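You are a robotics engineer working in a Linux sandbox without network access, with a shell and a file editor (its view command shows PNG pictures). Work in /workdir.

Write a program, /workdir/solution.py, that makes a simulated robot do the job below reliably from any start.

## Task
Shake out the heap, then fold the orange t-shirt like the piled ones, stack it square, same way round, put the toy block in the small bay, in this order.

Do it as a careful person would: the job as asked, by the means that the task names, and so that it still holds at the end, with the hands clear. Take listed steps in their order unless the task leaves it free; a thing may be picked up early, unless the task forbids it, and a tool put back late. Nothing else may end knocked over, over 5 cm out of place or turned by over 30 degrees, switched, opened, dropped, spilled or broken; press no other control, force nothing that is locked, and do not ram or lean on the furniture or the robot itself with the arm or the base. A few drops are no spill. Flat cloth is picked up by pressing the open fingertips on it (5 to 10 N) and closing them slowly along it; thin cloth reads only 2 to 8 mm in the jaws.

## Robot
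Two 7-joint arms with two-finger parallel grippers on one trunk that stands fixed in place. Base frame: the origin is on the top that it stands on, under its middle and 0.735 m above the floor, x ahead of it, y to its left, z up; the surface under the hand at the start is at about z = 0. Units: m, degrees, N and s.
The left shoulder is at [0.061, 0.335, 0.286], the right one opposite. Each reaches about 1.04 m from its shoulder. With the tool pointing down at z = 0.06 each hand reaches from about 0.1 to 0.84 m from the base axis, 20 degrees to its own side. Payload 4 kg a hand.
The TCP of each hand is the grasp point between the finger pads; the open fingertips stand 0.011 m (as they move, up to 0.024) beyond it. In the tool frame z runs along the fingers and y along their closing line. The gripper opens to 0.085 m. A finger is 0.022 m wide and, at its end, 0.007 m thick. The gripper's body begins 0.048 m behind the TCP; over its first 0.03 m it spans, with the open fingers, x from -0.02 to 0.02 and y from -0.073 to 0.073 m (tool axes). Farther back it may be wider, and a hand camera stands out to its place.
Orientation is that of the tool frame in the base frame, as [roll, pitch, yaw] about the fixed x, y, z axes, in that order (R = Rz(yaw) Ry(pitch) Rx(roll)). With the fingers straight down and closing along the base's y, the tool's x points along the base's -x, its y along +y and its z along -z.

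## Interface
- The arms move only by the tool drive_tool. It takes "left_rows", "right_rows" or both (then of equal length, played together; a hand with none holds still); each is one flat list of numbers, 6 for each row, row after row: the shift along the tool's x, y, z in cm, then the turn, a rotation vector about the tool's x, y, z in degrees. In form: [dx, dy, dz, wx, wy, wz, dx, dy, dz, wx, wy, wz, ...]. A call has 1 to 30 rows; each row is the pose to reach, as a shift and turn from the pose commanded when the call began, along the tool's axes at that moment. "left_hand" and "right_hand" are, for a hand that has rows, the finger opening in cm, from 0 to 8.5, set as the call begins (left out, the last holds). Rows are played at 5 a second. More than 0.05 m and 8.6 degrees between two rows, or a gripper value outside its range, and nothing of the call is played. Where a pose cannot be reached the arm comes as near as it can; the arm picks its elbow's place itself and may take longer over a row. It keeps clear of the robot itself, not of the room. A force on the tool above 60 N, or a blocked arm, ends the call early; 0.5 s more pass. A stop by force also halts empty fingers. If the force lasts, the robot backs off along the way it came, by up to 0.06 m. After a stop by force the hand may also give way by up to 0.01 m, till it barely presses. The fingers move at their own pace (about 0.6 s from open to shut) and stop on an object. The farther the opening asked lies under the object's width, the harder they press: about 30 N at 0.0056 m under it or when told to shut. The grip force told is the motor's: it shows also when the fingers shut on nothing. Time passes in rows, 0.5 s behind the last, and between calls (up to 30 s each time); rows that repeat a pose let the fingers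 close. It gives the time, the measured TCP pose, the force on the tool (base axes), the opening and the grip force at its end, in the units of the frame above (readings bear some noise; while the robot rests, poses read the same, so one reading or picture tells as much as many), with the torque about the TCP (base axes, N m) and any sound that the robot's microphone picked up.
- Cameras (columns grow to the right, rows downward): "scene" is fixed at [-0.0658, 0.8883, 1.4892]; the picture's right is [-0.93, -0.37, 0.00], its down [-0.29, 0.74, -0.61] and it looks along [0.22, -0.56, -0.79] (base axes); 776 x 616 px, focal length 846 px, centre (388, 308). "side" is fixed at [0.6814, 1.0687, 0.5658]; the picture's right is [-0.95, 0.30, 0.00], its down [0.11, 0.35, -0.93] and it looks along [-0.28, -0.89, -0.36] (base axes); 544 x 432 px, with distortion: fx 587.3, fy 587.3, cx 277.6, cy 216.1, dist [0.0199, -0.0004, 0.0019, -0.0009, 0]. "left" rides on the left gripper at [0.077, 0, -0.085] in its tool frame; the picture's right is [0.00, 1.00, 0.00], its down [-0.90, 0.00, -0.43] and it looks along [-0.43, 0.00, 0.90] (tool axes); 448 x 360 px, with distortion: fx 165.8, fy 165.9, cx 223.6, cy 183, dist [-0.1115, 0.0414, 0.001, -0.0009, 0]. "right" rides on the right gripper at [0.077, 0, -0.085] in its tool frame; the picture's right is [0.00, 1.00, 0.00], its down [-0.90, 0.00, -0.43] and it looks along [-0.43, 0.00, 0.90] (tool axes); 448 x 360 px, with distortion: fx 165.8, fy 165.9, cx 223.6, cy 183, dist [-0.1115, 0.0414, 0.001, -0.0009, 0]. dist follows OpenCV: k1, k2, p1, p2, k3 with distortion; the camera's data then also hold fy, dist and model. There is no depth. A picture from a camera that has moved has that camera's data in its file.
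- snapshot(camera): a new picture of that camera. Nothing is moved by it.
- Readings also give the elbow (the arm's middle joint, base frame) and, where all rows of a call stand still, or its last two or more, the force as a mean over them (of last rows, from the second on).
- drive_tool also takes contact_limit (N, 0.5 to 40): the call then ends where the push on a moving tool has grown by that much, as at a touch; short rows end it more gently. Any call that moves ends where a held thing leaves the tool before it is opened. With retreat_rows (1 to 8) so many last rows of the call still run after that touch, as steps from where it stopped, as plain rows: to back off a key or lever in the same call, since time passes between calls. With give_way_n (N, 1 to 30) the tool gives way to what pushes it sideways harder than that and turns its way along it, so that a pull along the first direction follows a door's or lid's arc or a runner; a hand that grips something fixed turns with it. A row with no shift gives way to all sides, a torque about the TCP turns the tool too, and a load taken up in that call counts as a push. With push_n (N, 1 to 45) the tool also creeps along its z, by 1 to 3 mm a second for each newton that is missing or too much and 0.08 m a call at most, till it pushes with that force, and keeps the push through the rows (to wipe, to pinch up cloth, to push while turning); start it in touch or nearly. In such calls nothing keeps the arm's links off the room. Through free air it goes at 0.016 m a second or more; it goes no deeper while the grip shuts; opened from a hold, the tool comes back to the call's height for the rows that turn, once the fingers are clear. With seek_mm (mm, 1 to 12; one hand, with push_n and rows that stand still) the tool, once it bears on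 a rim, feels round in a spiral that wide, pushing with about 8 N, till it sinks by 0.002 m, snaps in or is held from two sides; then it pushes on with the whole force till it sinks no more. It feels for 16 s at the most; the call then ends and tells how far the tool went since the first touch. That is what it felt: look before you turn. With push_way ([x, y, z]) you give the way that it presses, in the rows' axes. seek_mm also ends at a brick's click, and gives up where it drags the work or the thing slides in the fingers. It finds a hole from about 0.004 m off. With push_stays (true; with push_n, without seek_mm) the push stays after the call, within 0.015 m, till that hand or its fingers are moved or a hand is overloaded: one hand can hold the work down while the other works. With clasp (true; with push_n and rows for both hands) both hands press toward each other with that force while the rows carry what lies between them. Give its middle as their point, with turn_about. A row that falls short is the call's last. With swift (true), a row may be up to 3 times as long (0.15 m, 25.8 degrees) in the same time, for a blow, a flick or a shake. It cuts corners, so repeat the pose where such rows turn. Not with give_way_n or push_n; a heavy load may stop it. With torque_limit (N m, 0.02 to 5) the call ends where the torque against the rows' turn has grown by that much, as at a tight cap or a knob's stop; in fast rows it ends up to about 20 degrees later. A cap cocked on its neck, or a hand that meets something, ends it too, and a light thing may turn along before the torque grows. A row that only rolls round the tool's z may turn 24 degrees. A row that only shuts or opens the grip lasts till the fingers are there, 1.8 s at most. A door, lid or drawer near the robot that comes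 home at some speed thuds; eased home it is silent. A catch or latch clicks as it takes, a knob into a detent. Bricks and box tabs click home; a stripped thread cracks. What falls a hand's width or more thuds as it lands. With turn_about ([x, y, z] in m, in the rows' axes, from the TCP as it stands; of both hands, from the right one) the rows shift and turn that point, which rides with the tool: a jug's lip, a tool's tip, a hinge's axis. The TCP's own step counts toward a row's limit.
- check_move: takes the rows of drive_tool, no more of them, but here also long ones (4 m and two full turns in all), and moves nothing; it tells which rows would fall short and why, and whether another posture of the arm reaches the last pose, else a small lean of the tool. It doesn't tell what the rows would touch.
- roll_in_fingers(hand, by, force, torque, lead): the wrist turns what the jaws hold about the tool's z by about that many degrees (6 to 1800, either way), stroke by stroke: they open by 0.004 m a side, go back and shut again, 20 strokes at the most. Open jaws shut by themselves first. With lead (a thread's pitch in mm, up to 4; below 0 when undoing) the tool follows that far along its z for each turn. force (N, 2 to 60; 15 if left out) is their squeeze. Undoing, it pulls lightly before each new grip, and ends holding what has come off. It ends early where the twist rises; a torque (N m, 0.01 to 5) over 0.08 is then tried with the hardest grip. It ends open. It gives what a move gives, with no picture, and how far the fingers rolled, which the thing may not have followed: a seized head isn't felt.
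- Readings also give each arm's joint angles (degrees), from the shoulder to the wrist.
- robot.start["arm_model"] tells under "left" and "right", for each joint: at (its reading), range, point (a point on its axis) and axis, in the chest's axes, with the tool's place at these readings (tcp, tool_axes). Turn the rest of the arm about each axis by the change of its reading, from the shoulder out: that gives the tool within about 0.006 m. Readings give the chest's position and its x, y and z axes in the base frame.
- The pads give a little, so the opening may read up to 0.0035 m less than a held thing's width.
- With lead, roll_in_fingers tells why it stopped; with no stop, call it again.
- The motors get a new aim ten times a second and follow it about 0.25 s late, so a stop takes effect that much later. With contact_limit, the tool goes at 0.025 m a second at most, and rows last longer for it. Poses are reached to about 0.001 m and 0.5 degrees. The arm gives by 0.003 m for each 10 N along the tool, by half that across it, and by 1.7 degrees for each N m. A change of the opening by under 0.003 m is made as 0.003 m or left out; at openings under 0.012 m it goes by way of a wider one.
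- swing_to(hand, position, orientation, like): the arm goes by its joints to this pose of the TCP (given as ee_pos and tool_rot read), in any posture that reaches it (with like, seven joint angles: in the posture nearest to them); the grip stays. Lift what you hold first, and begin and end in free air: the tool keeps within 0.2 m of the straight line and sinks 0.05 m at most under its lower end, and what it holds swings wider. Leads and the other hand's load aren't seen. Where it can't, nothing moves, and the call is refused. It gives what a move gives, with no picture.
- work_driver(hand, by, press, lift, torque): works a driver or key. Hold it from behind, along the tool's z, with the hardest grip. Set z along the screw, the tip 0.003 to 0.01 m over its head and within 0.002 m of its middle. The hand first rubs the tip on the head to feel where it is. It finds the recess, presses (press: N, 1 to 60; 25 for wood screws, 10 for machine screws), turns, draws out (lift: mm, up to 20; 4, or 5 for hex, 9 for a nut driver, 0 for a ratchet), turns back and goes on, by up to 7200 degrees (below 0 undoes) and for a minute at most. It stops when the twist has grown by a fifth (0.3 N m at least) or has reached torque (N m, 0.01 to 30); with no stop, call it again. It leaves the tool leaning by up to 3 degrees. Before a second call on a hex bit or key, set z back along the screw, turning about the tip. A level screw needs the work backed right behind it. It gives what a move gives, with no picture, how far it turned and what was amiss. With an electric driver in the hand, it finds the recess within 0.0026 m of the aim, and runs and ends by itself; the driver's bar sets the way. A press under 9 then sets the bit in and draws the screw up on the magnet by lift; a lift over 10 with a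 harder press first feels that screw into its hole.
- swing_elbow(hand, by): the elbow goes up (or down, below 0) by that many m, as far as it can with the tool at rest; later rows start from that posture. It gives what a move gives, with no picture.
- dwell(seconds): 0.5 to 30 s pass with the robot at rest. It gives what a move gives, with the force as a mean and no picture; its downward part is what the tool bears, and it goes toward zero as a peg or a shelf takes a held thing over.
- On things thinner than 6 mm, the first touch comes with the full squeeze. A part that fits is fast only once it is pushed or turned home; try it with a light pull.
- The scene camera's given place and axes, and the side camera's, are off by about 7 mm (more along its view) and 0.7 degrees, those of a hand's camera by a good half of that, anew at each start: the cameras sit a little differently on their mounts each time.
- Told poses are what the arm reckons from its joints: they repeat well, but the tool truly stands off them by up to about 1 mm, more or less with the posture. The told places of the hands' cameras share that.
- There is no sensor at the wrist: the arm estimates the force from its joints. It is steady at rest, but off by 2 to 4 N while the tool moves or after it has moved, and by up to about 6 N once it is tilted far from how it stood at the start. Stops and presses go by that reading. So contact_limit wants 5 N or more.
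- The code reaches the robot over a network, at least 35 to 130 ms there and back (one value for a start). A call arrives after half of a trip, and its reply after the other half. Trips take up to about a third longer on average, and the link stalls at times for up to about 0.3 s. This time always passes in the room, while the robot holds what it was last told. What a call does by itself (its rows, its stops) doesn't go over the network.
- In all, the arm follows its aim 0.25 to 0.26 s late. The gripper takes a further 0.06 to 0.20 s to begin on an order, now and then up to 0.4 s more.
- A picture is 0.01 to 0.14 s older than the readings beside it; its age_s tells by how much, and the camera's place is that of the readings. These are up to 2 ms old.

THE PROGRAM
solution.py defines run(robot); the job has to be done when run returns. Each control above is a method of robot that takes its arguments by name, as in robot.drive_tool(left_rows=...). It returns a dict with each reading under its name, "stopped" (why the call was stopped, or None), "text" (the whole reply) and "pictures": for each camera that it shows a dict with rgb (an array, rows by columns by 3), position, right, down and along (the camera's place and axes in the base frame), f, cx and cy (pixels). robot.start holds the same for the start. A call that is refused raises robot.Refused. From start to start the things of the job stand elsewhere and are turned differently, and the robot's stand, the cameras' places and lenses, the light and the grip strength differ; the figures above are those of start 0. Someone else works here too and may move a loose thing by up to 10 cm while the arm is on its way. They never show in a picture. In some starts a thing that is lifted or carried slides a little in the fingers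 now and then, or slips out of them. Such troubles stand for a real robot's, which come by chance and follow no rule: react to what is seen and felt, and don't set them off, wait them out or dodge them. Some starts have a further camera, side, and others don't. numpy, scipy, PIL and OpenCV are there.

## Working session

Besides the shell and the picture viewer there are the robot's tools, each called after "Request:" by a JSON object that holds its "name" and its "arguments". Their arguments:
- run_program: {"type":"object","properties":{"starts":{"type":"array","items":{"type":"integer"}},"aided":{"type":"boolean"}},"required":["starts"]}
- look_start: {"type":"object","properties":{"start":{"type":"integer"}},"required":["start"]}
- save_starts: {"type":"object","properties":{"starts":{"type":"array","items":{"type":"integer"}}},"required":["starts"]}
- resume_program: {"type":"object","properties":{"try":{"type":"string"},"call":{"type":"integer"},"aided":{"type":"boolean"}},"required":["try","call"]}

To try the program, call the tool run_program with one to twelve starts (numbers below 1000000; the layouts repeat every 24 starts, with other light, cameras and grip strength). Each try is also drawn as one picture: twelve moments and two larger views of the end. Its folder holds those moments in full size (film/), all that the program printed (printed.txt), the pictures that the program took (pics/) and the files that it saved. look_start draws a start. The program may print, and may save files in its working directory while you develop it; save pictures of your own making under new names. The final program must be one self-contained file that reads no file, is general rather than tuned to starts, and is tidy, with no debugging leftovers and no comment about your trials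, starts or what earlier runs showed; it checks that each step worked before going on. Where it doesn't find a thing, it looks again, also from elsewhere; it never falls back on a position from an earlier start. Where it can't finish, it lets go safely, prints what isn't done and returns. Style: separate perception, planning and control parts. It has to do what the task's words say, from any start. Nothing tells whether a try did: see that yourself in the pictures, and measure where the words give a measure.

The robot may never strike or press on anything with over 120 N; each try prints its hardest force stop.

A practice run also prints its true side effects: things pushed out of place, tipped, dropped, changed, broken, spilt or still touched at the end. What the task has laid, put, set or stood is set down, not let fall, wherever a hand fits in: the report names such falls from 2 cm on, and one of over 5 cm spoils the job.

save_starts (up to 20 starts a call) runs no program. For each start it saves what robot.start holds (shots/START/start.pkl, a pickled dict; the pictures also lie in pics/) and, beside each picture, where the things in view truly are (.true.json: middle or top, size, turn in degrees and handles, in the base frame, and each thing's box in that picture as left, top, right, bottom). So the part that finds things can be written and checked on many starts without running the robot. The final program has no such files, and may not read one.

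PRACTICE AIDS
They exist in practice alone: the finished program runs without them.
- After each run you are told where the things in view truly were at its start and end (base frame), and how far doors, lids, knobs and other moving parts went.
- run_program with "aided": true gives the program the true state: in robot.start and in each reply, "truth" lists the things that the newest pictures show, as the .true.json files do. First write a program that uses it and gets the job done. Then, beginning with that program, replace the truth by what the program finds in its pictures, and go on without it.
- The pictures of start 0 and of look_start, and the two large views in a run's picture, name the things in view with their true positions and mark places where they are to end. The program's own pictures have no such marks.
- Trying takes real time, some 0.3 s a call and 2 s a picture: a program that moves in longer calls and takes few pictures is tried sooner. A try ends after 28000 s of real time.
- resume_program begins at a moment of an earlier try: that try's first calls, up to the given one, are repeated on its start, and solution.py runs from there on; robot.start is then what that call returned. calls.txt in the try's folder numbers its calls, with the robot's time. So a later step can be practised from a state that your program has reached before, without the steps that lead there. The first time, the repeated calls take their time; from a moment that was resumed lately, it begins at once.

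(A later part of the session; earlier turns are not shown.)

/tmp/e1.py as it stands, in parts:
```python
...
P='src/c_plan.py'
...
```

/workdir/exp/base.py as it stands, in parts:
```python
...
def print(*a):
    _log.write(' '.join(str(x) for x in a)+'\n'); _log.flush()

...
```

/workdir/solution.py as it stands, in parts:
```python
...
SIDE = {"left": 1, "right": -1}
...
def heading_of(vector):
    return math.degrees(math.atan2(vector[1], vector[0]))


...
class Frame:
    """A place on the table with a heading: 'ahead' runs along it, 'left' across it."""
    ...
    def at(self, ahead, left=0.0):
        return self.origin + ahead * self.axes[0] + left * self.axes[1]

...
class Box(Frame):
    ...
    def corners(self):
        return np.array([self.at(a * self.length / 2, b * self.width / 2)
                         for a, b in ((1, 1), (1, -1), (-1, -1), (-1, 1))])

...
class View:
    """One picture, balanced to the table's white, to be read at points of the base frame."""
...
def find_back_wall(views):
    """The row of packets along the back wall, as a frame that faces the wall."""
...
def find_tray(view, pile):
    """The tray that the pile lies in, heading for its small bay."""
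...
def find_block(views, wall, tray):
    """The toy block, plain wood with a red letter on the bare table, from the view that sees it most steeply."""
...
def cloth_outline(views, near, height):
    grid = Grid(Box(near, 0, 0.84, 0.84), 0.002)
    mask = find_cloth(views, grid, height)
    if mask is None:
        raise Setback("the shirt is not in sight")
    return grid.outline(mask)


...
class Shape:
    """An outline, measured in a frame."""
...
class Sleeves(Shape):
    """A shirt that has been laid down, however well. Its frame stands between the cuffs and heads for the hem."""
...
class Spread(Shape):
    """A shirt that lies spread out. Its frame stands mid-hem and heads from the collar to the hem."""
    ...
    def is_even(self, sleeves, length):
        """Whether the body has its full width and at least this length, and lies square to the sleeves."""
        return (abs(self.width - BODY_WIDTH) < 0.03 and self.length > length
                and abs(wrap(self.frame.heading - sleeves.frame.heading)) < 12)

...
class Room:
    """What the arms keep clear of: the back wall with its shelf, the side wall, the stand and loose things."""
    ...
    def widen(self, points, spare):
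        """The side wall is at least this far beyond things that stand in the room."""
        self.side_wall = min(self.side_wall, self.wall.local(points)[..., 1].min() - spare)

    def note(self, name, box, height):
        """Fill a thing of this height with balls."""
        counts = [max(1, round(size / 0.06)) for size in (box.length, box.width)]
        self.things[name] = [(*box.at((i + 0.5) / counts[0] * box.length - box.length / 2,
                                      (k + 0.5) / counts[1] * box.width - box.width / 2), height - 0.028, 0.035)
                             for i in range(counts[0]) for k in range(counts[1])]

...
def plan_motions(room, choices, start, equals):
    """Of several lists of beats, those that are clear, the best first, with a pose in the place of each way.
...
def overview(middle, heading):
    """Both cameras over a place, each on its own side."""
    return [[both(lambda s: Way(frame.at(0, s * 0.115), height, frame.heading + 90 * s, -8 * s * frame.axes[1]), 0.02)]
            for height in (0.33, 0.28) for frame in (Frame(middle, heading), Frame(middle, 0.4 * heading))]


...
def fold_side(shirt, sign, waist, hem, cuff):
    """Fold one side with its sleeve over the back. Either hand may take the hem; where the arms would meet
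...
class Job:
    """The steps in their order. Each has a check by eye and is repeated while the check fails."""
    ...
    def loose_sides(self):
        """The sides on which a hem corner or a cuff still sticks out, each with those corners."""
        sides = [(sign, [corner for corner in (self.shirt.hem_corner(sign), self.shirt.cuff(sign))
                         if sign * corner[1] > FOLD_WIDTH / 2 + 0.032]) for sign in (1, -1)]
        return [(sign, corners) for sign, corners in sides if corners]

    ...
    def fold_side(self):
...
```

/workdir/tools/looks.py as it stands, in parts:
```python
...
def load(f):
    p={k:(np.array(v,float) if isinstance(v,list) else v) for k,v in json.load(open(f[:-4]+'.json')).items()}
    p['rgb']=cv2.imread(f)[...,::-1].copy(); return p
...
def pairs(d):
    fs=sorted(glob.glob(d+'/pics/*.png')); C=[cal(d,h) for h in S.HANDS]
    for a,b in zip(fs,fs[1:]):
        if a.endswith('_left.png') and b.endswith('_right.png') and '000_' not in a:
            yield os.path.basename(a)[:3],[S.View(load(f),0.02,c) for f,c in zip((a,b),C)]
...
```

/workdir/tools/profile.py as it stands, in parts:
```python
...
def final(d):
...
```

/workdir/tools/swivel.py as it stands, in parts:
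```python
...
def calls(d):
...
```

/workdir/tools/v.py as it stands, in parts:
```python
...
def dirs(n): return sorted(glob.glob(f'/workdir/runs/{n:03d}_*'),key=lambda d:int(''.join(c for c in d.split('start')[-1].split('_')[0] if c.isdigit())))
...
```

Request:
{"name": "resume_program", "arguments": {"try": "052_start7775", "call": 45}}

```text
start 7775: the program ran to its end; ended at 117 s after 17 calls; force stops 0; side effects: child tee is still touched; picture: runs/053_start7775/film.png
truly, at the start (base frame, m): orange t-shirt middle [0.597, 0.271, 0.032], its own corners (two of the hem, then the upper outer ends) [[0.518, 0.274, 0.001], [0.59, 0.275, 0.001], [0.637, 0.168, 0.001], [0.549, 0.353, 0.001]], the middle of its top edge [0.678, 0.241, 0.005], 21% lying open; toy block middle [0.302, 0.579, 0.02], turned -81.0 degrees; small bay top [0.173, -0.102, 0.005], turned -98.0 degrees; folded teal t-shirt middle [0.342, -0.122, 0.036], turned -97.0 degrees; folded blue t-shirt middle [0.351, -0.137, 0.015], turned -99.0 degrees; memory tray middle [0.311, -0.121, 0.009], turned -98.0 degrees; blue towel middle [0.677, -0.117, 0.01], its own corners [[0.546, -0.301, 0.001], [0.767, -0.34, 0.001], [0.752, 0.111, 0.001], [0.578, 0.073, 0.001]], 59% lying open
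truly, at the end (base frame, m): orange t-shirt middle [0.371, 0.295, 0.005], its own corners (two of the hem, then the upper outer ends) [[0.517, 0.517, 0.002], [0.632, 0.225, 0.004], [0.371, 0.05, 0.013], [0.204, 0.458, 0.036]], the middle of its top edge [0.203, 0.23, 0.002], 94% lying open; toy block middle [0.302, 0.579, 0.02], turned -81.0 degrees; small bay top [0.173, -0.102, 0.005], turned -98.0 degrees; small brown board middle [0.058, 0.399, -0.13], turned 0.0 degrees; old mobile phone middle [-0.024, 0.309, -0.115], turned 0.0 degrees; packet of labels middle [0.821, 0.482, 0.025], turned -93.0 degrees; packet of paper clips middle [0.825, 0.373, 0.021], turned -87.0 degrees; packet of rubber bands middle [0.829, 0.26, 0.03], turned -90.0 degrees
truly, parts that move: brown shipping box left bottom flap turns from 90 (shut) to 0 (open) degrees: 0 at the start, 0 to 0 on the way, 0 at the end; brown shipping box front bottom flap turns from 90 (shut) to 0 (open) degrees: 0 at the start, 0 to 0 on the way, 0 at the end; brown shipping box back bottom flap turns from 90 (shut) to 0 (open) degrees: 0 at the start, 0 to 0 on the way, 0 at the end; brown shipping box right bottom flap turns from 90 (shut) to 0 (open) degrees: -0 at the start, -0 to -0 on the way, -0 at the end
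start l pos [0.2171 0.4621 0.0277] rot [179.8  19.9  21.8] F [ 3.2 -5.  12.6] w 0.0020 g 42.7 | r pos [0.4935 0.4785 0.0228] rot [-163.1  -59.6   12. ] F [-0.6 -3.7  5.1] w 0.0000 g 34.0
shut l pos [0.2171 0.4621 0.0277] rot [179.8  19.9  21.8] F [ 3.1 -5.  12.7] w 0.0020 g 42.7 | r pos [0.4935 0.4785 0.0228] rot [-163.1  -59.6   12. ] F [-0.6 -3.7  5. ] w 0.0000 g 34.2
up l pos [0.2196 0.4642 0.0323] rot [179.8  19.9  21.8] F [1.5 0.4 0. ] w 0.0347 g 0.0 | r pos [0.4865 0.4751 0.025 ] rot [-163.9  -59.5   12.7] F [-0.5 -1.3  5. ] w 0.0347 g 0.0
down l pos [0.2174 0.4635 0.0266] rot [179.4  19.8  21.7] F [ 2.7 -1.2 11.6] w 0.0353 g 1.6 | r pos [0.4934 0.4802 0.0247] rot [-163.8  -59.7   12.6] F [-1.8 -2.6  8.1] w 0.0353 g 0.5
shut l pos [0.2169 0.462  0.0274] rot [179.8  19.8  21.7] F [ 2.  -1.9 14.8] w 0.0023 g 42.8 | r pos [0.4953 0.4788 0.0228] rot [-163.1  -59.5   11.9] F [ 1.  -1.   7.4] w 0.0000 g 33.7
up l pos [0.2185 0.4639 0.0307] rot [-179.9   20.2   21.9] F [ 2.4 -0.1  0. ] w 0.0353 g 0.1 | r pos [0.4881 0.4758 0.0248] rot [-163.4  -59.7   12.4] F [0.6 0.3 4.6] w 0.0347 g 0.0
down l pos [0.2178 0.4631 0.0261] rot [179.7  19.9  21.6] F [ 4.2  0.2 13.3] w 0.0360 g 2.0 | r pos [0.495  0.4807 0.0246] rot [-163.4  -59.9   12.2] F [-3.7 -4.3  7.6] w 0.0353 g 0.5
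shut l pos [0.2166 0.4614 0.0274] rot [179.6  20.2  21.4] F [ 4.5 -2.9 16.9] w 0.0023 g 42.5 | r pos [0.496  0.4799 0.0228] rot [-163.4  -59.7   12.2] F [-1.1 -2.9  7.1] w 0.0000 g 32.8
up l pos [0.2183 0.4639 0.0287] rot [-180.    19.9   22.1] F [1.2 0.2 1.1] w 0.0353 g 0.1 | r pos [0.4889 0.4767 0.0247] rot [-163.5  -59.5   12.4] F [-0.7 -1.8  4.9] w 0.0347 g 0.0
down l pos [0.2178 0.4631 0.0256] rot [179.5  19.5  21.8] F [ 6.7 -2.5 16.1] w 0.0363 g 3.2 | r pos [0.4957 0.4811 0.0242] rot [-163.5  -59.6   12.4] F [-1.4 -3.   8.6] w 0.0353 g 0.5
shut l pos [0.2162 0.4621 0.027 ] rot [179.3  19.7  21.6] F [ 4.2 -4.5 18.2] w 0.0023 g 43.0 | r pos [0.4975 0.4804 0.0228] rot [-163.2  -60.    12. ] F [-0.3 -3.3  7.4] w 0.0000 g 31.4
lift l pos [0.2245 0.4664 0.0483] rot [179.8  19.9  21.9] F [ 3.4 -0.6 -0.7] w 0.0023 g 42.6 | r pos [0.4738 0.4671 0.0331] rot [-163.5  -59.6   12.4] F [-0.4 -2.2  1.4] w 0.0000 g 31.1
```

```bash
cd /workdir && cp out/solution_051.py solution.py && ls -d runs/053* && cat runs/053*/printed.txt && ls runs/053*/pics
```

```text
runs/053_start7775
start l pos [0.2171 0.4621 0.0277] rot [179.8  19.9  21.8] F [ 3.2 -5.  12.6] w 0.0020 g 42.7 | r pos [0.4935 0.4785 0.0228] rot [-163.1  -59.6   12. ] F [-0.6 -3.7  5.1] w 0.0000 g 34.0
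shut l pos [0.2171 0.4621 0.0277] rot [179.8  19.9  21.8] F [ 3.1 -5.  12.7] w 0.0020 g 42.7 | r pos [0.4935 0.4785 0.0228] rot [-163.1  -59.6   12. ] F [-0.6 -3.7  5. ] w 0.0000 g 34.2
up l pos [0.2196 0.4642 0.0323] rot [179.8  19.9  21.8] F [1.5 0.4 0. ] w 0.0347 g 0.0 | r pos [0.4865 0.4751 0.025 ] rot [-163.9  -59.5   12.7] F [-0.5 -1.3  5. ] w 0.0347 g 0.0
down l pos [0.2174 0.4635 0.0266] rot [179.4  19.8  21.7] F [ 2.7 -1.2 11.6] w 0.0353 g 1.6 | r pos [0.4934 0.4802 0.0247] rot [-163.8  -59.7   12.6] F [-1.8 -2.6  8.1] w 0.0353 g 0.5
shut l pos [0.2169 0.462  0.0274] rot [179.8  19.8  21.7] F [ 2.  -1.9 14.8] w 0.0023 g 42.8 | r pos [0.4953 0.4788 0.0228] rot [-163.1  -59.5   11.9] F [ 1.  -1.   7.4] w 0.0000 g 33.7
up l pos [0.2185 0.4639 0.0307] rot [-179.9   20.2   21.9] F [ 2.4 -0.1  0. ] w 0.0353 g 0.1 | r pos [0.4881 0.4758 0.0248] rot [-163.4  -59.7   12.4] F [0.6 0.3 4.6] w 0.0347 g 0.0
down l pos [0.2178 0.4631 0.0261] rot [179.7  19.9  21.6] F [ 4.2  0.2 13.3] w 0.0360 g 2.0 | r pos [0.495  0.4807 0.0246] rot [-163.4  -59.9   12.2] F [-3.7 -4.3  7.6] w 0.0353 g 0.5
shut l pos [0.2166 0.4614 0.0274] rot [179.6  20.2  21.4] F [ 4.5 -2.9 16.9] w 0.0023 g 42.5 | r pos [0.496  0.4799 0.0228] rot [-163.4  -59.7   12.2] F [-1.1 -2.9  7.1] w 0.0000 g 32.8
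up l pos [0.2183 0.4639 0.0287] rot [-180.    19.9   22.1] F [1.2 0.2 1.1] w 0.0353 g 0.1 | r pos [0.4889 0.4767 0.0247] rot [-163.5  -59.5   12.4] F [-0.7 -1.8  4.9] w 0.0347 g 0.0
down l pos [0.2178 0.4631 0.0256] rot [179.5  19.5  21.8] F [ 6.7 -2.5 16.1] w 0.0363 g 3.2 | r pos [0.4957 0.4811 0.0242] rot [-163.5  -59.6   12.4] F [-1.4 -3.   8.6] w 0.0353 g 0.5
shut l pos [0.2162 0.4621 0.027 ] rot [179.3  19.7  21.6] F [ 4.2 -4.5 18.2] w 0.0023 g 43.0 | r pos [0.4975 0.4804 0.0228] rot [-163.2  -60.    12. ] F [-0.3 -3.3  7.4] w 0.0000 g 31.4
lift l pos [0.2245 0.4664 0.0483] rot [179.8  19.9  21.9] F [ 3.4 -0.6 -0.7] w 0.0023 g 42.6 | r pos [0.4738 0.4671 0.0331] rot [-163.5  -59.6   12.4] F [-0.4 -2.2  1.4] w 0.0000 g 31.1
061_left.json
061_left.png
062_right.json
062_right.png
064_left.json
064_left.png
065_right.json
065_right.png
078_left.json
078_left.png
079_right.json
079_right.png
```

```bash
cd /workdir && cmp solution.py out/solution_051.py && sed -n 20,243p src/c_plan.py && cat tools/sidefolds.py | head -40 && grep -n "def in_turns" -A14 src/c_plan.py
```

```text
BLOCK_GRIP, BLOCK_HOVER, BAY_FLOOR, BAY_INSET = 0.016, 0.13, 0.005, 0.041
LOOKOUTS = ((0.4, 0.05), (0.33, 0.3), (0.36, -0.18), (0.25, 0.12))
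LEANS = np.array(list(itertools.product(range(-60, 61, 10), repeat=2)), float)
LEANS = LEANS[np.linalg.norm(LEANS, axis=1) <= 66]

Way = namedtuple("Way", "place z heading lean firm", defaults=((0, 0), (0, 0)))
Way.__doc__ = "A pose to pass, the lean it would like, and how firm that wish is across and along the closing line."
Beat = namedtuple("Beat", "ways grip pace hands", defaults=(None, 0.045, HANDS))
Beat.__doc__ = "Ways by hand, the finger opening set as it begins, the length of a row, and the hands at work."
Hold = namedtuple("Hold", "ahead left turn lean hanging")
Hold.__doc__ = "How a hand takes a sleeve out of the heap: off its tip, turned and leaning; and its turn once it hangs."
SWIFT, FEEL, PRESS = 0.14, 0.008, -0.002
LEVEL, RIGID, MOST_STRAIN = (0, 40), (200, 200), 80

SLEEVE_HOLDS = {"left": Hold(-0.012, -0.002, 0, -15, 125), "right": Hold(0.007, -0.022, -114, 20, -90)}
SEAM_HEIGHT, SEAM_INSET = {"left": 0.005, "right": 0.006}, {"left": 0.009, "right": 0.013}
HANG_WIDTH, SHOULDER_LINE, DRAWN = 0.45, 0.384, 0.045
FOLD_WIDTH, HALF_DONE_WIDTH, SIDE_SLACK, HEM_TRAVEL = 0.175, 0.238, 0.016, 0.355
# How far the left (+1) and right (-1) creases lie from the shirt's middle, at the hem and at the shoulders.
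CREASES = {1: (0.080, 0.084), -1: (0.085, 0.088)}
# Where the held end of the folded shirt is let go, from the middle of the pile's top.
STACK_AHEAD, STACK_LEFT, STACK_UP, STACK_LEAN = -0.081, 0.004, 0.01, 15
# Paths (onward, up) on which opened fingers leave the cloth.
LONG_STROKE = ((0, 0), (0.002, 0), (0.026, 0.004), (0.036, 0.05))
SIDE_STROKE = ((0, 0), (0.002, 0), (0.015, 0.014), (0.02, 0.05))
STACK_STROKE = ((0, 0), (0.002, 0), (0.02, 0.012), (0.03, 0.05))
# The table that the shirt and the hands need, (ahead, left) of the middle of the hem.
SHIRT_RIM = ((0.02, 0), (0.02, 0.08), (0.02, 0.16), (-0.07, 0.18), (-0.14, 0.16), (-0.21, 0.2), (-0.3, 0.25),
             (-0.355, 0.255), (-0.42, 0.16), (-0.465, 0.115), (-0.475, 0.06), (-0.46, 0))
HANDS_RIM = ((-0.22, 0.27), (-0.26, 0.28), (-0.3, 0.3), (-0.265, -0.26))


def tool_axes(poses):
    flat = poses.reshape(-1, 6)
    yaw = np.radians(flat[:, 3])
    upright = np.zeros((len(flat), 3, 3))
    upright[:, 0, 0], upright[:, 1, 0] = np.cos(yaw), np.sin(yaw)
    upright[:, 0, 1], upright[:, 1, 1], upright[:, 2, 2] = np.sin(yaw), -np.cos(yaw), -1
    lean = Rotation.from_rotvec(np.c_[flat[:, 5], -flat[:, 4], np.zeros(len(flat))], degrees=True)
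    return (lean.as_matrix() @ upright).reshape(poses.shape[:-1] + (3, 3))


def fingertip(poses, axes):
    lift = 0.011 * abs(axes[..., 2, 0]) + 0.004 * abs(axes[..., 2, 1])
    return poses[..., :3] + lift[..., None] * (0, 0, 1)


def normalised(vectors):
    return vectors / np.maximum(np.linalg.norm(vectors, axis=-1, keepdims=True), 1e-9)


def elbow_up_joints(hand, tcp, axes, heading):
    """The arm's seven joint angles for a pose of its tool, with the elbow as high as it goes."""
    reach = tcp - (WRIST_TO_TIP - TCP_TO_TIP) * axes[:, 2] - SHOULDER[hand]
    span = min(np.linalg.norm(reach), UPPER_ARM + FOREARM - 1e-3)
    slope, inner, elbow = np.degrees(np.arccos([
        normalised(reach)[2], (UPPER_ARM ** 2 + span ** 2 - FOREARM ** 2) / (2 * UPPER_ARM * span),
        (span ** 2 - UPPER_ARM ** 2 - FOREARM ** 2) / (2 * UPPER_ARM * FOREARM)]))
    forearm = Rotation.from_euler("ZY", [heading_of(reach), slope - inner + elbow], degrees=True)
    roll, pitch, spin = (forearm.inv() * Rotation.from_matrix(axes)).as_euler("ZYZ", degrees=True)
    if abs(roll) > 90:
        roll, pitch, spin = wrap(roll + 180), -pitch, spin + 180
    side, wound = SIDE[hand], heading_of(reach) - heading
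    spin = wound + wrap(spin + 180 - wound)
    return np.array([-side * heading_of(reach), slope - inner, 0, elbow, side * roll, pitch, side * spin])


def gaps(balls, radii, others, other_radii):
    """The least distance between two sets of balls."""
    squares = ((balls ** 2).sum(-1)[..., :, None] + (others ** 2).sum(-1)[..., None, :]
               - 2 * balls @ np.swapaxes(others, -1, -2))
    return (np.sqrt(np.maximum(squares, 0)) - (radii[:, None] + other_radii)).min((-1, -2))


def penalty(shortfall):
    return (np.maximum(shortfall, 0) / 0.005) ** 2


class Room:
    """What the arms keep clear of: the back wall with its shelf, the side wall, the stand and loose things."""

    def __init__(self, wall, reached):
        self.wall, self.things = wall, {}
        self.side_wall = wall.local(SHOULDER["right"])[1] - 0.09
        self.widen(reached, 0.1)

    def widen(self, points, spare):
        """The side wall is at least this far beyond things that stand in the room."""
        self.side_wall = min(self.side_wall, self.wall.local(points)[..., 1].min() - spare)

    def note(self, name, box, height):
        """Fill a thing of this height with balls."""
        counts = [max(1, round(size / 0.06)) for size in (box.length, box.width)]
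        self.things[name] = [(*box.at((i + 0.5) / counts[0] * box.length - box.length / 2,
                                      (k + 0.5) / counts[1] * box.width - box.width / 2), height - 0.028, 0.035)
                             for i in range(counts[0]) for k in range(counts[1])]

    def forget(self, *names):
        self.things = {name: balls for name, balls in self.things.items() if name not in names}

    def posture(self, hand, poses):
        """The balls that fill the arm in these poses, elbow up, and how hard each pose is to take."""
        axes = tool_axes(poses)
        grip = fingertip(poses, axes)[..., None, :] + HAND_BALLS[:, :3] @ np.swapaxes(axes, -1, -2)
        shoulder, wrist = SHOULDER[hand], grip[..., -1, :]
        span = np.linalg.norm(wrist - shoulder, axis=-1)
        toward = normalised(wrist - shoulder)
        held = np.clip(span, 0.243, UPPER_ARM + FOREARM - 1e-3)[..., None]
        along = (UPPER_ARM ** 2 - FOREARM ** 2 + held ** 2) / (2 * held)
        across = normalised(np.cross((0, 0, 1), toward))
        elbow = shoulder + along * toward + np.sqrt(UPPER_ARM ** 2 - along ** 2) * np.cross(toward, across)
        links = [wrist + (elbow - wrist) * t for t in (0.25, 0.5, 0.75, 1)]
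        links += [elbow + (shoulder - elbow) * t for t in (0.2, 0.4, 0.6, 0.8)]
        balls = np.concatenate([grip, np.stack(links, -2)], -2).astype(np.float32)

        forearm = normalised(wrist - elbow)
        bend = np.degrees(np.arccos(np.clip((forearm * axes[..., 2]).sum(-1), -1, 1)))
        hinge = np.cross(forearm, axes[..., 2])
        forward = (hinge * across).sum(-1)
        hinge = hinge * np.sign(forward)[..., None] + 0.1 * across
        roll = np.degrees(np.arctan2(abs((hinge * axes[..., 0]).sum(-1)), -(hinge * axes[..., 1]).sum(-1)))
        bearing = np.degrees(np.arctan2(toward[..., 1], toward[..., 0]))
        wound = abs(poses[..., 3] - bearing)
        overhead = ((elbow - shoulder) * np.cross(across, (0, 0, 1))).sum(-1)
        strain = (penalty(span - 0.712) + penalty(0.275 - span) + penalty((bend - 108) / 500)
                  + penalty((roll - 160) / 2000) + penalty((wound - 170) / 2000)
                  + penalty((0.05 - overhead) / 15) + penalty((15 - bend) / 1000) + penalty((0.05 - forward) / 12))

        ahead, left = np.moveaxis(self.wall.local(balls), -1, 0)
        sway = abs(across[..., :2] @ self.wall.axes[0]) * np.maximum(1, (wound - 155) / 12)
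        ahead, height = ahead + sway[..., None] * SWAY, balls[..., 2]
        shelf = np.hypot(np.maximum(-SHELF_DEPTH - ahead, 0), np.maximum(SHELF_UNDERSIDE - height, 0))
        strain += 2 * penalty((0.015 + RADII - shelf).max(-1)) + penalty((ahead + RADII + 0.035).max(-1))
        strain += 2 * penalty((self.side_wall + RADII - left).max(-1))
        strain += penalty((0.015 + RADII - height)[..., 2:].max(-1))
        count = len(HAND_BALLS)
        strain += penalty((POLE_RADIUS + RADII - np.linalg.norm(balls[..., :2], axis=-1))[..., count:].max(-1))
        fixed = np.vstack([STAND_BALLS, *self.things.values()]).astype(np.float32)
        return balls, strain + penalty(0.012 - gaps(balls[..., :count, :], RADII[:count], fixed[:, :3], fixed[:, 3]))


def cheapest_chain(costs, leans):
    """One lean for each way, so that their costs and the changes between them add up to the least."""
    total, back = costs[0], []
    for before, after, cost in zip(leans, leans[1:], costs[1:]):
        change = (before ** 2).sum(1)[:, None] + (after ** 2).sum(1) - 2 * before @ after.T
        steps = total[:, None] + change / 22 ** 2 + np.maximum(change - 28 ** 2, 0) / 10
        back.append(steps.argmin(0))
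        total = steps.min(0) + cost
    chain = [total.argmin()]
    for choice in reversed(back):
        chain.append(choice[chain[-1]])
    return np.array(chain[::-1]), total.min()


def choose_leans(room, ways, start=None):
    """Poses for both hands' lists of ways, with their cost and the worst strain on the way."""
    poses, balls, strain, wish = {}, {}, {}, {}
    for hand in HANDS:
        wanted = np.array([(*way.place, way.z, way.heading, *way.lean) for way in ways[hand]])
        poses[hand] = np.repeat(wanted[:, None], len(LEANS), 1)
        poses[hand][..., 4:] += LEANS @ np.array([Frame((0, 0), way.heading).axes for way in ways[hand]])
        balls[hand], strain[hand] = room.posture(hand, poses[hand])
        wish[hand] = (LEANS ** 2).sum(1) / 35 ** 2 + np.array([way.firm for way in ways[hand]]) @ (LEANS.T / 10) ** 2
        if start:
            wish[hand][0] += ((poses[hand][0, :, 4:] - start[hand][4:]) ** 2).sum(1) / 22 ** 2
    every, results = np.arange(len(ways["left"])), []
    for first, second in (HANDS, HANDS[::-1]):
        chain = {first: cheapest_chain(strain[first] + wish[first], poses[first][..., 4:])[0]}
        own = {}
        for hand, other in ((second, first), (first, second), (second, first)):
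            near = penalty(0.02 - gaps(balls[hand], BERTH, balls[other][every, chain[other]][:, None], BERTH))
            chain[hand], total = cheapest_chain(strain[hand] + wish[hand] + near, poses[hand][..., 4:])
            meeting = near[every, chain[hand]]
            own[hand] = total - meeting.sum()
        worst = (meeting + sum(strain[hand][every, chain[hand]] for hand in HANDS)).max()
        results.append((sum(own.values()) + meeting.sum(), worst,
                        {hand: poses[hand][every, chain[hand]] for hand in HANDS}))
        if meeting.sum() == 0:
            break
    return min(results, key=lambda result: result[0])


def subdivided(beats, start):
    """The beats, cut so short that the arms are clear between them if they are clear at each."""
    last = {hand: Way(pose[:2], pose[2], pose[3], pose[4:]) for hand, pose in start.items()}
    for beat in beats:
        ways, hands = {**last, **beat.ways}, tuple(beat.ways)
        ends = {hand: [np.r_[way.place, way.z, way.heading, way.lean] for way in (last[hand], ways[hand])]
                for hand in HANDS}
        length = max(max(np.linalg.norm((b - a)[:3]) / 0.09, abs(b - a)[3] / 40) for a, b in ends.values())
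        count = 1 if beat.pace == SWIFT else max(1, math.ceil(length))
        firm = {hand: min(last[hand].firm, ways[hand].firm) for hand in HANDS}
        for k in range(1, count):
            between = {hand: a + (b - a) * k / count for hand, (a, b) in ends.items()}
            yield Beat({hand: Way(p[:2], p[2], p[3], p[4:], firm[hand]) for hand, p in between.items()},
                       beat.grip if k == 1 else None, beat.pace, hands)
        yield Beat(ways, beat.grip if count == 1 else None, beat.pace, hands)
        last = ways


def plan_motions(room, choices, start, equals):
    """Of several lists of beats, those that are clear, the best first, with a pose in the place of each way.

    The choices come in groups of so many equals, and each group is a makeshift for the one before it.
    """
    results = []
    for rank, beats in enumerate(choices):
        beats = list(subdivided(beats, start))
        cost, worst, poses = choose_leans(room, {hand: [beat.ways[hand] for beat in beats] for hand in HANDS}, start)
        motion = [beat._replace(ways={hand: poses[hand][k] for hand in HANDS}) for k, beat in enumerate(beats)]
        results.append((cost + 2 * (rank % equals) + 25 * (rank // equals) ** 2, worst, motion))
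    results.sort(key=lambda result: result[0])
    return [motion for _, worst, motion in results if worst < min(results[0][1] + 15, MOST_STRAIN)]


def both(make, grip=None, pace=0.045):
    """A beat whose ways differ only by the side, +1 for the left hand and -1 for the right."""
    return Beat({hand: make(SIDE[hand]) for hand in HANDS}, grip, pace)


def at_height(ways, z):
    return Beat({hand: way._replace(z=z) for hand, way in ways.items()})

"""python -m tools.sidefolds RUN [starts]: spread, after first side, after second side"""
from tools.s import *
from tools.stages import fused
import re
S=mod(); ims=[]; res=0.002
for d in dirs(int(sys.argv[1])):
    n=d.split('start')[-1]
    if sys.argv[2:] and n not in sys.argv[2:]: continue
    txt=open(d+'/log.txt').read(); m=re.findall(r'= is_spread True \[(.*?)\] (\S+)',txt)
    T=lambda p:sorted({os.path.basename(f).split('_')[0] for f in glob.glob(f'{d}/{p}*_right.pkl')})
    if not m or len(T('s3'))<2: continue
    F=S.Frame(np.array(m[-1][0].split(),float),float(m[-1][1])); row=[]
    for t,w,c in [(T('s1')[-1],.52,0),(T('s3')[0],.38,-0.06),(T('s3')[1],.26,0)]:
        o=fused(d,t,(0.45,w),res,0.006,F.heading+180,F.at(-0.2,c)); W=o.shape[1]
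        for l in (-0.09,0.09): o[::6,int(W/2+(l-c)/res)]=(255,255,0)
        row.append(o)
    o=np.hstack(row); cv2.putText(o,'%s/%d %d'%(n,int(n)%24,F.heading),(4,14),0,0.5,(0,0,255),1); ims.append(o)
cv2.imwrite('out/a.png',mont(ims,2,1.0,['']*len(ims)))
363:def in_turns(beats, first, second, aside):
364-    """The same turning over, but the second hand waits with its cloth lifted till the first is done and aside."""
365-    together, rest = beats[:7], beats[7:]
366-    return (together + [beat._replace(ways={first: beat.ways[first]}) for beat in rest] + [Beat({first: aside})]
367-            + [beat._replace(ways={second: beat.ways[second]}) for beat in rest])
368-
369-
370-def fold_side(shirt, sign, waist, hem, cuff):
371-    """Fold one side with its sleeve over the back. Either hand may take the hem; where the arms would meet
372-    they take turns, and a cuff that lies too near something is taken farther in."""
373-    middle = waist - sign * BODY_WIDTH / 2
374-    start, end = (shirt.at(ahead, middle + sign * kept) for ahead, kept in zip((0, -0.33), CREASES[sign]))
375-    crease = Frame(start, heading_of(start - end))
376-
377-    def beats(inset, taking_turns, hands, turn):
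```

```bash
cd /workdir && cat tools/patplan.py | head -40; cat tools/pinches.py | head -30; nproc
```

```text
"""python -m tools.patplan RUN..: can the pat be planned in these tries' rooms?"""
from tools.profile import *
sys.path.insert(0,"/workdir")
import solution as S
for r in sys.argv[1:]:
  for d in dirs(int(r)):
    lay=int(d[-4:])%24
    C={h:cal(d,h) for h in S.HANDS}
    first=[S.View(load(f),0.0853,C[f.split('_')[-1][:-4]]) if f.endswith(('left.png','right.png')) else S.View(load(f)) for f in sorted(glob.glob(d+'/pics/000_*.png'))]
    wall=S.find_back_wall(first+next(pairs(d))[1]); P,top,o=final(d); T=S.find_tray(top,P)
    o=S.cloth_outline([top],P.origin,S.PILE_TOP+0.012); sh=S.Shape(o,S.fitted_box(o,P.heading))
    room=S.Room(wall,first[-1].position[:2]*0+np.array([0.42,-0.18])); room.widen(P.origin,0.16); room.widen(T.corners(),0.045); room.note('tray',T,S.TRAY_RIM)
    start={'left':np.array([0.4,0.45,0.26,wall.heading,0,0.]),'right':np.array([0.42,-0.25,0.3,wall.heading,0,0.])}
    start={h:m for h,m in S.plan_motions(room,S.with_other_aside(room,'right',S.camera_over('right',P.origin,P.heading,0.3)),start,4)[0][-1].ways.items()}
    M=S.plan_motions(room,S.pat_sides(sh.frame,abs(sh.local[:,1]).max()),start,3)
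    txt='none' if not M else ' '.join('%s %4.0f lean %3.0f %3.0f'%(h[0],S.wrap(M[0][-3].ways[h][3]-P.heading),*(M[0][-3].ways[h][4:]@P.axes.T)) for h in S.HANDS)
    print(d[-4:],'%2d'%lay,'flare %2.0f'%(1000*sh.flare()),len(M),txt)
"""python -m tools.pinches RUN..: openings at each flap pinch and the lie after it"""
import glob,re,sys,numpy as np
for run in sys.argv[1:]:
  for f in sorted(glob.glob('/workdir/runs/%s_start*/log.txt'%run)):
    L=open(f).read().split('\n'); tag=''; got={'left':[],'right':[]}; after=''; n=int(f.split('start')[1].split('/')[0]); before=''
    for i,l in enumerate(L):
        m=re.match(r'(\w+) strain',l)
        if m: tag=m[1]
        m=re.search(r'drive_tool 1 \{(.*?)\}',l)
        if tag=='flap' and m and re.search(r"_hand': 0(,|$)",m[1]):
            for k,h in enumerate(got):
                if h in m[1]: got[h].append('%.1f'%(1000*float(re.search(r'w (\S+)',L[i+1+k])[1])))
        if l.startswith('= is_spread'):
            if got['left']: after=re.search(r'(True|False).*(len \S+ twist \S+)',l); after=after and after[1]+' '+after[2]; break
            before=re.search(r'len \S+',l); before=before and before[0]
    print(run,n,n%24,before,'L',*got['left'],'R',*got['right'],'|',after)
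2
```

```bash
cd /workdir && cat > tools/sideleans.py <<'E'
"""python -m tools.sideleans RUN [starts]: the leans at the pinches of the side folds, planned anew from a try's looks"""
from tools.profile import *
from tools.looks import pairs
import importlib.util
spec=importlib.util.spec_from_file_location('sol',os.environ.get('SOL','/workdir/solution.py')); S=importlib.util.module_from_spec(spec); spec.loader.exec_module(S)
for d in dirs(int(sys.argv[1])):
    n=d.split('start')[-1]
    if sys.argv[2:] and n not in sys.argv[2:]: continue
    C={h:cal(d,h) for h in S.HANDS}; L=list(pairs(d))
    first=[S.View(load(f),0.0853,C[f.split('_')[-1][:-4]]) if f.endswith(('left.png','right.png')) else S.View(load(f)) for f in sorted(glob.glob(d+'/pics/000_*.png'))]
    wall=S.find_back_wall(first+L[0][1]); P,top,o=final(d); T=S.find_tray(top,P)
    room=S.Room(wall,np.array([0.42,-0.18])); room.widen(P.origin,0.16); room.widen(T.corners(),0.045); room.note('tray',T,S.TRAY_RIM); room.note('pile',P,S.PILE_TOP)
    B=S.find_block(first+L[0][1],wall,T)
    if B is not None: room.note('block',B,S.BLOCK_SIZE)
    job=S.Job.__new__(S.Job); job.room=room; frame=None
    for name,V in L[2:]:
        c=(V[0].position[:2]+V[1].position[:2])/2; h=S.heading_of(V[0].position-V[1].position)-90
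        try: o=S.cloth_outline(V,c,0.005)
        except S.Setback: continue
        if frame is None:
            try: sp=S.Spread(o,h); sl=S.Sleeves(o,h)
            except S.Setback: continue
            if not (sl.apart and sp.is_even(sl,0.37)): continue
            frame=sp.frame
        job.shirt=S.Shape(o,frame)
        if not job.loose_sides(): break
        start=S.plan_motions(room,S.overview(frame.at(-0.21),frame.heading),{k:np.array([*c+S.SIDE[k]*np.array([0,.12]),.33,frame.heading+90*S.SIDE[k],0,0]) for k in S.HANDS},4)[0][-1].ways
        def fold(choices,equals=1):
            M=S.plan_motions(room,choices,start,equals); out=[]
            for m in M[:int(os.environ.get('N',1))]:
                b=[b for b in m if b.grip==0][0]
                out.append(' '.join('%s(%.2f %.2f) h%4.0f lean %3.0f %3.0f'%(k[0],*b.ways[k][:2],b.ways[k][3],*(S.Frame((0,0),b.ways[k][3]).axes@b.ways[k][4:])) for k in S.HANDS)+' n%d'%len(m))
            print(n,'%2d'%(int(n)%24),name,'H%4.0f'%frame.heading,len(M),'\n                  '.join(out),flush=True)
        job.fold=fold; job.fold_side()
E
(timeout 200 python -m tools.sideleans 51 > /tmp/l51.txt 2>&1 &) ; N=5 timeout 100 python -m tools.sideleans 52 7775; timeout 150 python -m tools.sideleans 52; cat /tmp/l51.txt
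python - <<'E'
import glob
for d in sorted(glob.glob('/workdir/runs/03[678]_*')+glob.glob('/workdir/runs/05[12]_*')):
    L=[l.split()[3] for l in open(d+'/calls.txt') if l.strip()]; out=[]; k=None
    for c in L:
        if c=='check_move': k=0
        elif c=='snapshot' and k is not None: out.append(k); k=None
        elif c=='drive_tool' and k is not None: k+=1
    print(d[-13:],int(d[-4:])%24,out)
E
```

```text
7775 23 052 H  22 8 l(0.21 0.46) h  22 lean -20   0 r(0.51 0.49) h  22 lean  60  10 n19
                  l(0.21 0.46) h  47 lean -20   0 r(0.51 0.49) h  22 lean  60  10 n19
                  l(0.21 0.46) h  22 lean -20   0 r(0.51 0.49) h  22 lean  60  10 n32
                  l(0.21 0.46) h  47 lean -20   0 r(0.51 0.49) h  22 lean  60  10 n32
                  l(0.51 0.49) h  22 lean  10  -0 r(0.23 0.42) h  -3 lean -10  10 n19
7775 23 077 H  22 11 l(0.21 0.47) h  22 lean -20   0 r(0.51 0.50) h  22 lean  60  10 n19
                  l(0.21 0.47) h  47 lean -20   0 r(0.51 0.50) h  22 lean  60  10 n19
                  l(0.21 0.47) h  22 lean -20   0 r(0.51 0.50) h  22 lean  60  10 n33
                  l(0.21 0.47) h  47 lean -20   0 r(0.51 0.50) h  22 lean  60  10 n33
                  l(0.21 0.47) h  -3 lean -10 -10 r(0.51 0.50) h  22 lean  60  10 n19
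7775 23 101 H  22 9 l(0.21 0.48) h  22 lean -20   0 r(0.51 0.50) h  22 lean  60  10 n19
                  l(0.21 0.48) h  47 lean -20   0 r(0.51 0.50) h  22 lean  60  10 n19
                  l(0.21 0.48) h  22 lean -20   0 r(0.51 0.50) h  22 lean  60  10 n33
                  l(0.21 0.48) h  47 lean -20   0 r(0.51 0.50) h  22 lean  60  10 n33
                  l(0.23 0.44) h  47 lean -20   0 r(0.51 0.50) h  22 lean  60  10 n19
7775 23 121 H  22 16 l(0.61 0.24) h  22 lean   0   0 r(0.39 0.05) h  -3 lean   0   0 n19
                  l(0.61 0.24) h  22 lean   0   0 r(0.39 0.05) h  22 lean   0   0 n19
                  l(0.61 0.24) h  22 lean   0   0 r(0.39 0.05) h  47 lean   0   0 n19
                  l(0.61 0.24) h  22 lean   0   0 r(0.39 0.05) h  -3 lean   0   0 n32
                  l(0.61 0.24) h  22 lean   0   0 r(0.39 0.05) h  47 lean   0   0 n32
7491  3 052 H -14 15 l(0.61 0.24) h -14 lean -10  -0 r(0.34 0.35) h -39 lean -20  -0 n19
7491  3 067 H -14 18 l(0.54 -0.05) h -14 lean   0   0 r(0.25 -0.06) h -39 lean   0   0 n19
7516  4 096 H  23 11 l(0.16 0.36) h  48 lean -40  -0 r(0.46 0.40) h  23 lean  30   0 n19
7516  4 112 H  23 17 l(0.58 0.12) h  23 lean   0   0 r(0.34 -0.07) h  23 lean   0   0 n19
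7542  6 053 H -22 16 l(0.36 0.21) h -22 lean   0   0 r(0.61 0.03) h -22 lean   0   0 n19
7542  6 068 H -22 12 l(0.20 -0.22) h -22 lean -20  -0 r(0.50 -0.24) h -22 lean   0   0 n19
7568  8 062 H  37 15 l(0.42 0.27) h  37 lean   0   0 r(0.14 0.16) h  12 lean -10  -0 n19
7568  8 079 H  37 11 l(0.60 0.04) h  37 lean   0   0 r(0.42 -0.17) h  37 lean   0   0 n19
7594 10 051 H  20 8 l(0.22 0.43) h  45 lean -30  -0 r(0.52 0.44) h  20 lean  60  -0 n19
7594 10 071 H  20 16 l(0.62 0.18) h  20 lean   0   0 r(0.37 -0.00) h  20 lean   0   0 n19
7619 11 055 H  31 15 l(0.45 0.31) h  31 lean   0   0 r(0.19 0.21) h  31 lean -20  -0 n19
7619 11 074 H  31 14 l(0.60 0.05) h  31 lean   0   0 r(0.40 -0.16) h  31 lean   0   0 n19
7645 13 050 H  15 15 l(0.47 0.22) h  15 lean   0   0 r(0.17 0.22) h  15 lean -20   0 n19
7645 13 066 H  15 18 l(0.54 -0.07) h  15 lean   0   0 r(0.29 -0.22) h  15 lean -10   0 n19
7672 16 055 H  29 8 l(0.17 0.40) h  54 lean -30  -0 r(0.45 0.47) h  29 lean  50   0 n19
7672 16 078 H  29 7 l(0.16 0.42) h  54 lean -30  -0 r(0.44 0.48) h  29 lean  50   0 n33
7672 16 095 H  29 16 l(0.58 0.23) h  29 lean   0   0 r(0.39 0.02) h   4 lean   0   0 n19
7698 18 060 H  41 13 l(0.43 0.31) h  41 lean -10  -0 r(0.15 0.19) h  41 lean   0   0 n20
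7698 18 076 H  41 11 l(0.62 0.09) h  41 lean   0   0 r(0.46 -0.15) h  41 lean   0   0 n19
7725 21 052 H  -3 18 l(0.53 0.18) h  -3 lean   0   0 r(0.25 0.27) h  -3 lean -20  -0 n19
7725 21 069 H  -3 18 l(0.52 -0.12) h  -3 lean   0   0 r(0.25 -0.19) h  -3 lean -10  -0 n19
7750 22 058 H  12 18 l(0.49 0.18) h  12 lean   0   0 r(0.19 0.20) h  12 lean -20  -0 n20
7750 22 076 H  12 18 l(0.56 -0.11) h  12 lean   0   0 r(0.29 -0.25) h  12 lean -10  -0 n19
7775 23 052 H  22 8 l(0.21 0.46) h  22 lean -20   0 r(0.51 0.49) h  22 lean  60  10 n19
7775 23 077 H  22 11 l(0.21 0.47) h  22 lean -20   0 r(0.51 0.50) h  22 lean  60  10 n19
7775 23 101 H  22 9 l(0.21 0.48) h  22 lean -20   0 r(0.51 0.50) h  22 lean  60  10 n19
7775 23 121 H  22 16 l(0.61 0.24) h  22 lean   0   0 r(0.39 0.05) h  -3 lean   0   0 n19
7207  7 066 H  48 9 l(0.08 0.06) h  48 lean   0   0 r(0.28 0.26) h  48 lean -10   0 n19
7207  7 083 H  48 10 l(0.50 0.06) h  48 lean  10  -0 r(0.37 -0.21) h  48 lean   0   0 n19
7224  0 066 H  23 14 l(0.45 0.23) h  23 lean   0   0 r(0.15 0.19) h  23 lean -20   0 n19
7224  0 083 H  23 16 l(0.56 -0.05) h  23 lean   0   0 r(0.32 -0.23) h  23 lean -10   0 n19
7249  1 056 H  22 13 l(0.47 0.29) h  22 lean   0   0 r(0.17 0.26) h  -3 lean -20  -0 n19
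7249  1 073 H  22 18 l(0.58 0.01) h  22 lean   0   0 r(0.34 -0.17) h  22 lean   0   0 n19
7274  2 064 H  14 18 l(0.49 0.14) h  14 lean   0   0 r(0.18 0.15) h  14 lean   0   0 n20
7274  2 080 H  14 18 l(0.56 -0.15) h  14 lean   0   0 r(0.30 -0.31) h  14 lean -10  -0 n19
7301  5 052 H  27 10 l(0.48 0.33) h  27 lean   0   0 r(0.18 0.27) h   2 lean -20   0 n19
7301  5 069 H  27 14 l(0.61 0.07) h  27 lean   0   0 r(0.40 -0.13) h  27 lean   0   0 n19
7329  9 060 H  23 10 l(0.47 0.31) h  23 lean   0   0 r(0.17 0.26) h  -2 lean -20   0 n19
7329  9 078 H  23 14 l(0.59 0.03) h  23 lean   0   0 r(0.36 -0.16) h  23 lean   0   0 n19
7356 12 055 H  22 17 l(0.52 0.29) h  22 lean   0   0 r(0.21 0.27) h  22 lean -20  -0 n20
7356 12 074 H  22 16 l(0.62 0.02) h  22 lean   0   0 r(0.39 -0.16) h  22 lean   0   0 n19
7382 14 061 H -27 16 l(0.38 0.36) h -27 lean   0   0 r(0.59 0.16) h -27 lean  10   0 n19
7382 14 076 H -27 18 l(0.45 -0.10) h -27 lean   0   0 r(0.16 -0.05) h -27 lean   0   0 n19
7407 15 058 H -11 18 l(0.62 0.15) h -11 lean   0   0 r(0.35 0.29) h -11 lean -10   0 n19
7407 15 075 H -11 18 l(0.56 -0.14) h -11 lean   0   0 r(0.26 -0.16) h -11 lean -10   0 n19
7433 17 068 H  27 18 l(0.44 0.16) h  27 lean   0   0 r(0.14 0.10) h  27 lean   0   0 n19
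7433 17 085 H  27 18 l(0.57 -0.10) h  27 lean   0   0 r(0.36 -0.30) h  27 lean   0   0 n19
7459 19 061 H  38 13 l(0.40 0.25) h  38 lean   0   0 r(0.11 0.14) h  38 lean -10   0 n20
7459 19 078 H  38 12 l(0.59 0.01) h  38 lean   0   0 r(0.41 -0.23) h  38 lean   0   0 n19
7484 20 050 H  22 12 l(0.45 0.24) h  22 lean   0   0 r(0.16 0.21) h  22 lean -20  -0 n19
7484 20 066 H  22 17 l(0.56 -0.04) h  22 lean   0   0 r(0.32 -0.22) h  22 lean -10  -0 n19
036_start6343 7 [9, 8, 9, 7, 11]
036_start6360 0 [11, 9, 8, 7, 12]
036_start6386 2 [6, 9, 9, 7, 12]
036_start6411 3 [6, 9, 8, 7, 11]
036_start6438 6 [11, 9, 8, 7, 13]
036_start6466 10 [11, 9, 8, 7, 11]
036_start6493 13 [11, 11, 5, 9, 8, 7, 13]
036_start6520 16 [11, 9, 8, 7, 11]
036_start6545 17 [11, 9, 9, 7, 13]
036_start6573 21 [6, 12, 8, 7, 12]
036_start6599 23 [6, 18, 8, 7, 11]
036_start6607 7 [11, 9, 8, 7, 12]
037_start6625 1 [6, 12, 8, 7, 12]
037_start6652 4 [11, 9, 8, 7, 11]
037_start6677 5 [10, 9, 8, 7, 12]
037_start6704 8 [11, 9, 8, 7, 12]
037_start6729 9 [6, 9, 8, 7, 12]
037_start6755 11 [10, 9, 8, 7, 11]
037_start6780 12 [10, 9, 8, 7, 12]
037_start6806 14 [6, 8, 8, 7, 12]
037_start6834 18 [11, 9, 8, 7, 11]
037_start6859 19 [6, 9, 8, 7, 12]
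037_start6884 20 [6, 8, 9, 7, 13]
037_start6910 22 [17, 9, 8, 7, 12]
038_start6919 7 [11, 9, 9, 7, 12]
038_start6936 0 [11, 9, 8, 7, 13]
038_start6962 2 [11, 9, 8, 7, 12]
038_start6987 3 [6, 9, 8, 7, 11]
038_start7014 6 [11, 9, 8, 7, 13]
038_start7042 10 [15, 9, 8, 7, 12]
038_start7069 13 [6, 9, 8, 7, 13]
038_start7095 15 [13, 9, 8, 7, 12]
038_start7120 16 [11, 9, 8, 7, 11]
038_start7145 17 [11, 9, 8, 7, 13]
038_start7173 21 [10, 9, 8, 7, 12]
038_start7199 23 [6, 9, 8, 8, 11]
051_start7207 7 [12, 8, 8, 7, 11]
051_start7224 0 [11, 9, 8, 7, 13]
051_start7249 1 [10, 9, 8, 7, 11]
051_start7274 2 [11, 9, 8, 7, 13]
051_start7301 5 [6, 9, 8, 7, 12]
051_start7329 9 [10, 9, 8, 7, 12]
051_start7356 12 [10, 9, 8, 7, 12]
051_start7382 14 [6, 8, 8, 8, 12]
051_start7407 15 [9, 9, 8, 7, 12]
051_start7433 17 [14, 9, 8, 7, 13]
051_start7459 19 [11, 9, 8, 7, 12]
051_start7484 20 [6, 9, 8, 7, 13]
052_start7491 3 [6, 7, 8, 7, 11]
052_start7516 4 [10, 6, 5, 8, 8, 8, 11]
052_start7542 6 [6, 8, 9, 7, 13]
052_start7568 8 [10, 9, 8, 7, 12]
052_start7594 10 [6, 12, 8, 7, 11]
052_start7619 11 [10, 9, 8, 7, 11]
052_start7645 13 [6, 9, 8, 7, 13]
052_start7672 16 [11, 14, 11, 8, 7, 11]
052_start7698 18 [11, 9, 8, 7, 11]
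052_start7725 21 [6, 9, 8, 7, 13]
052_start7750 22 [10, 9, 8, 7, 13]
052_start7775 23 [6, 17, 17, 12, 8, 8, 11]
```

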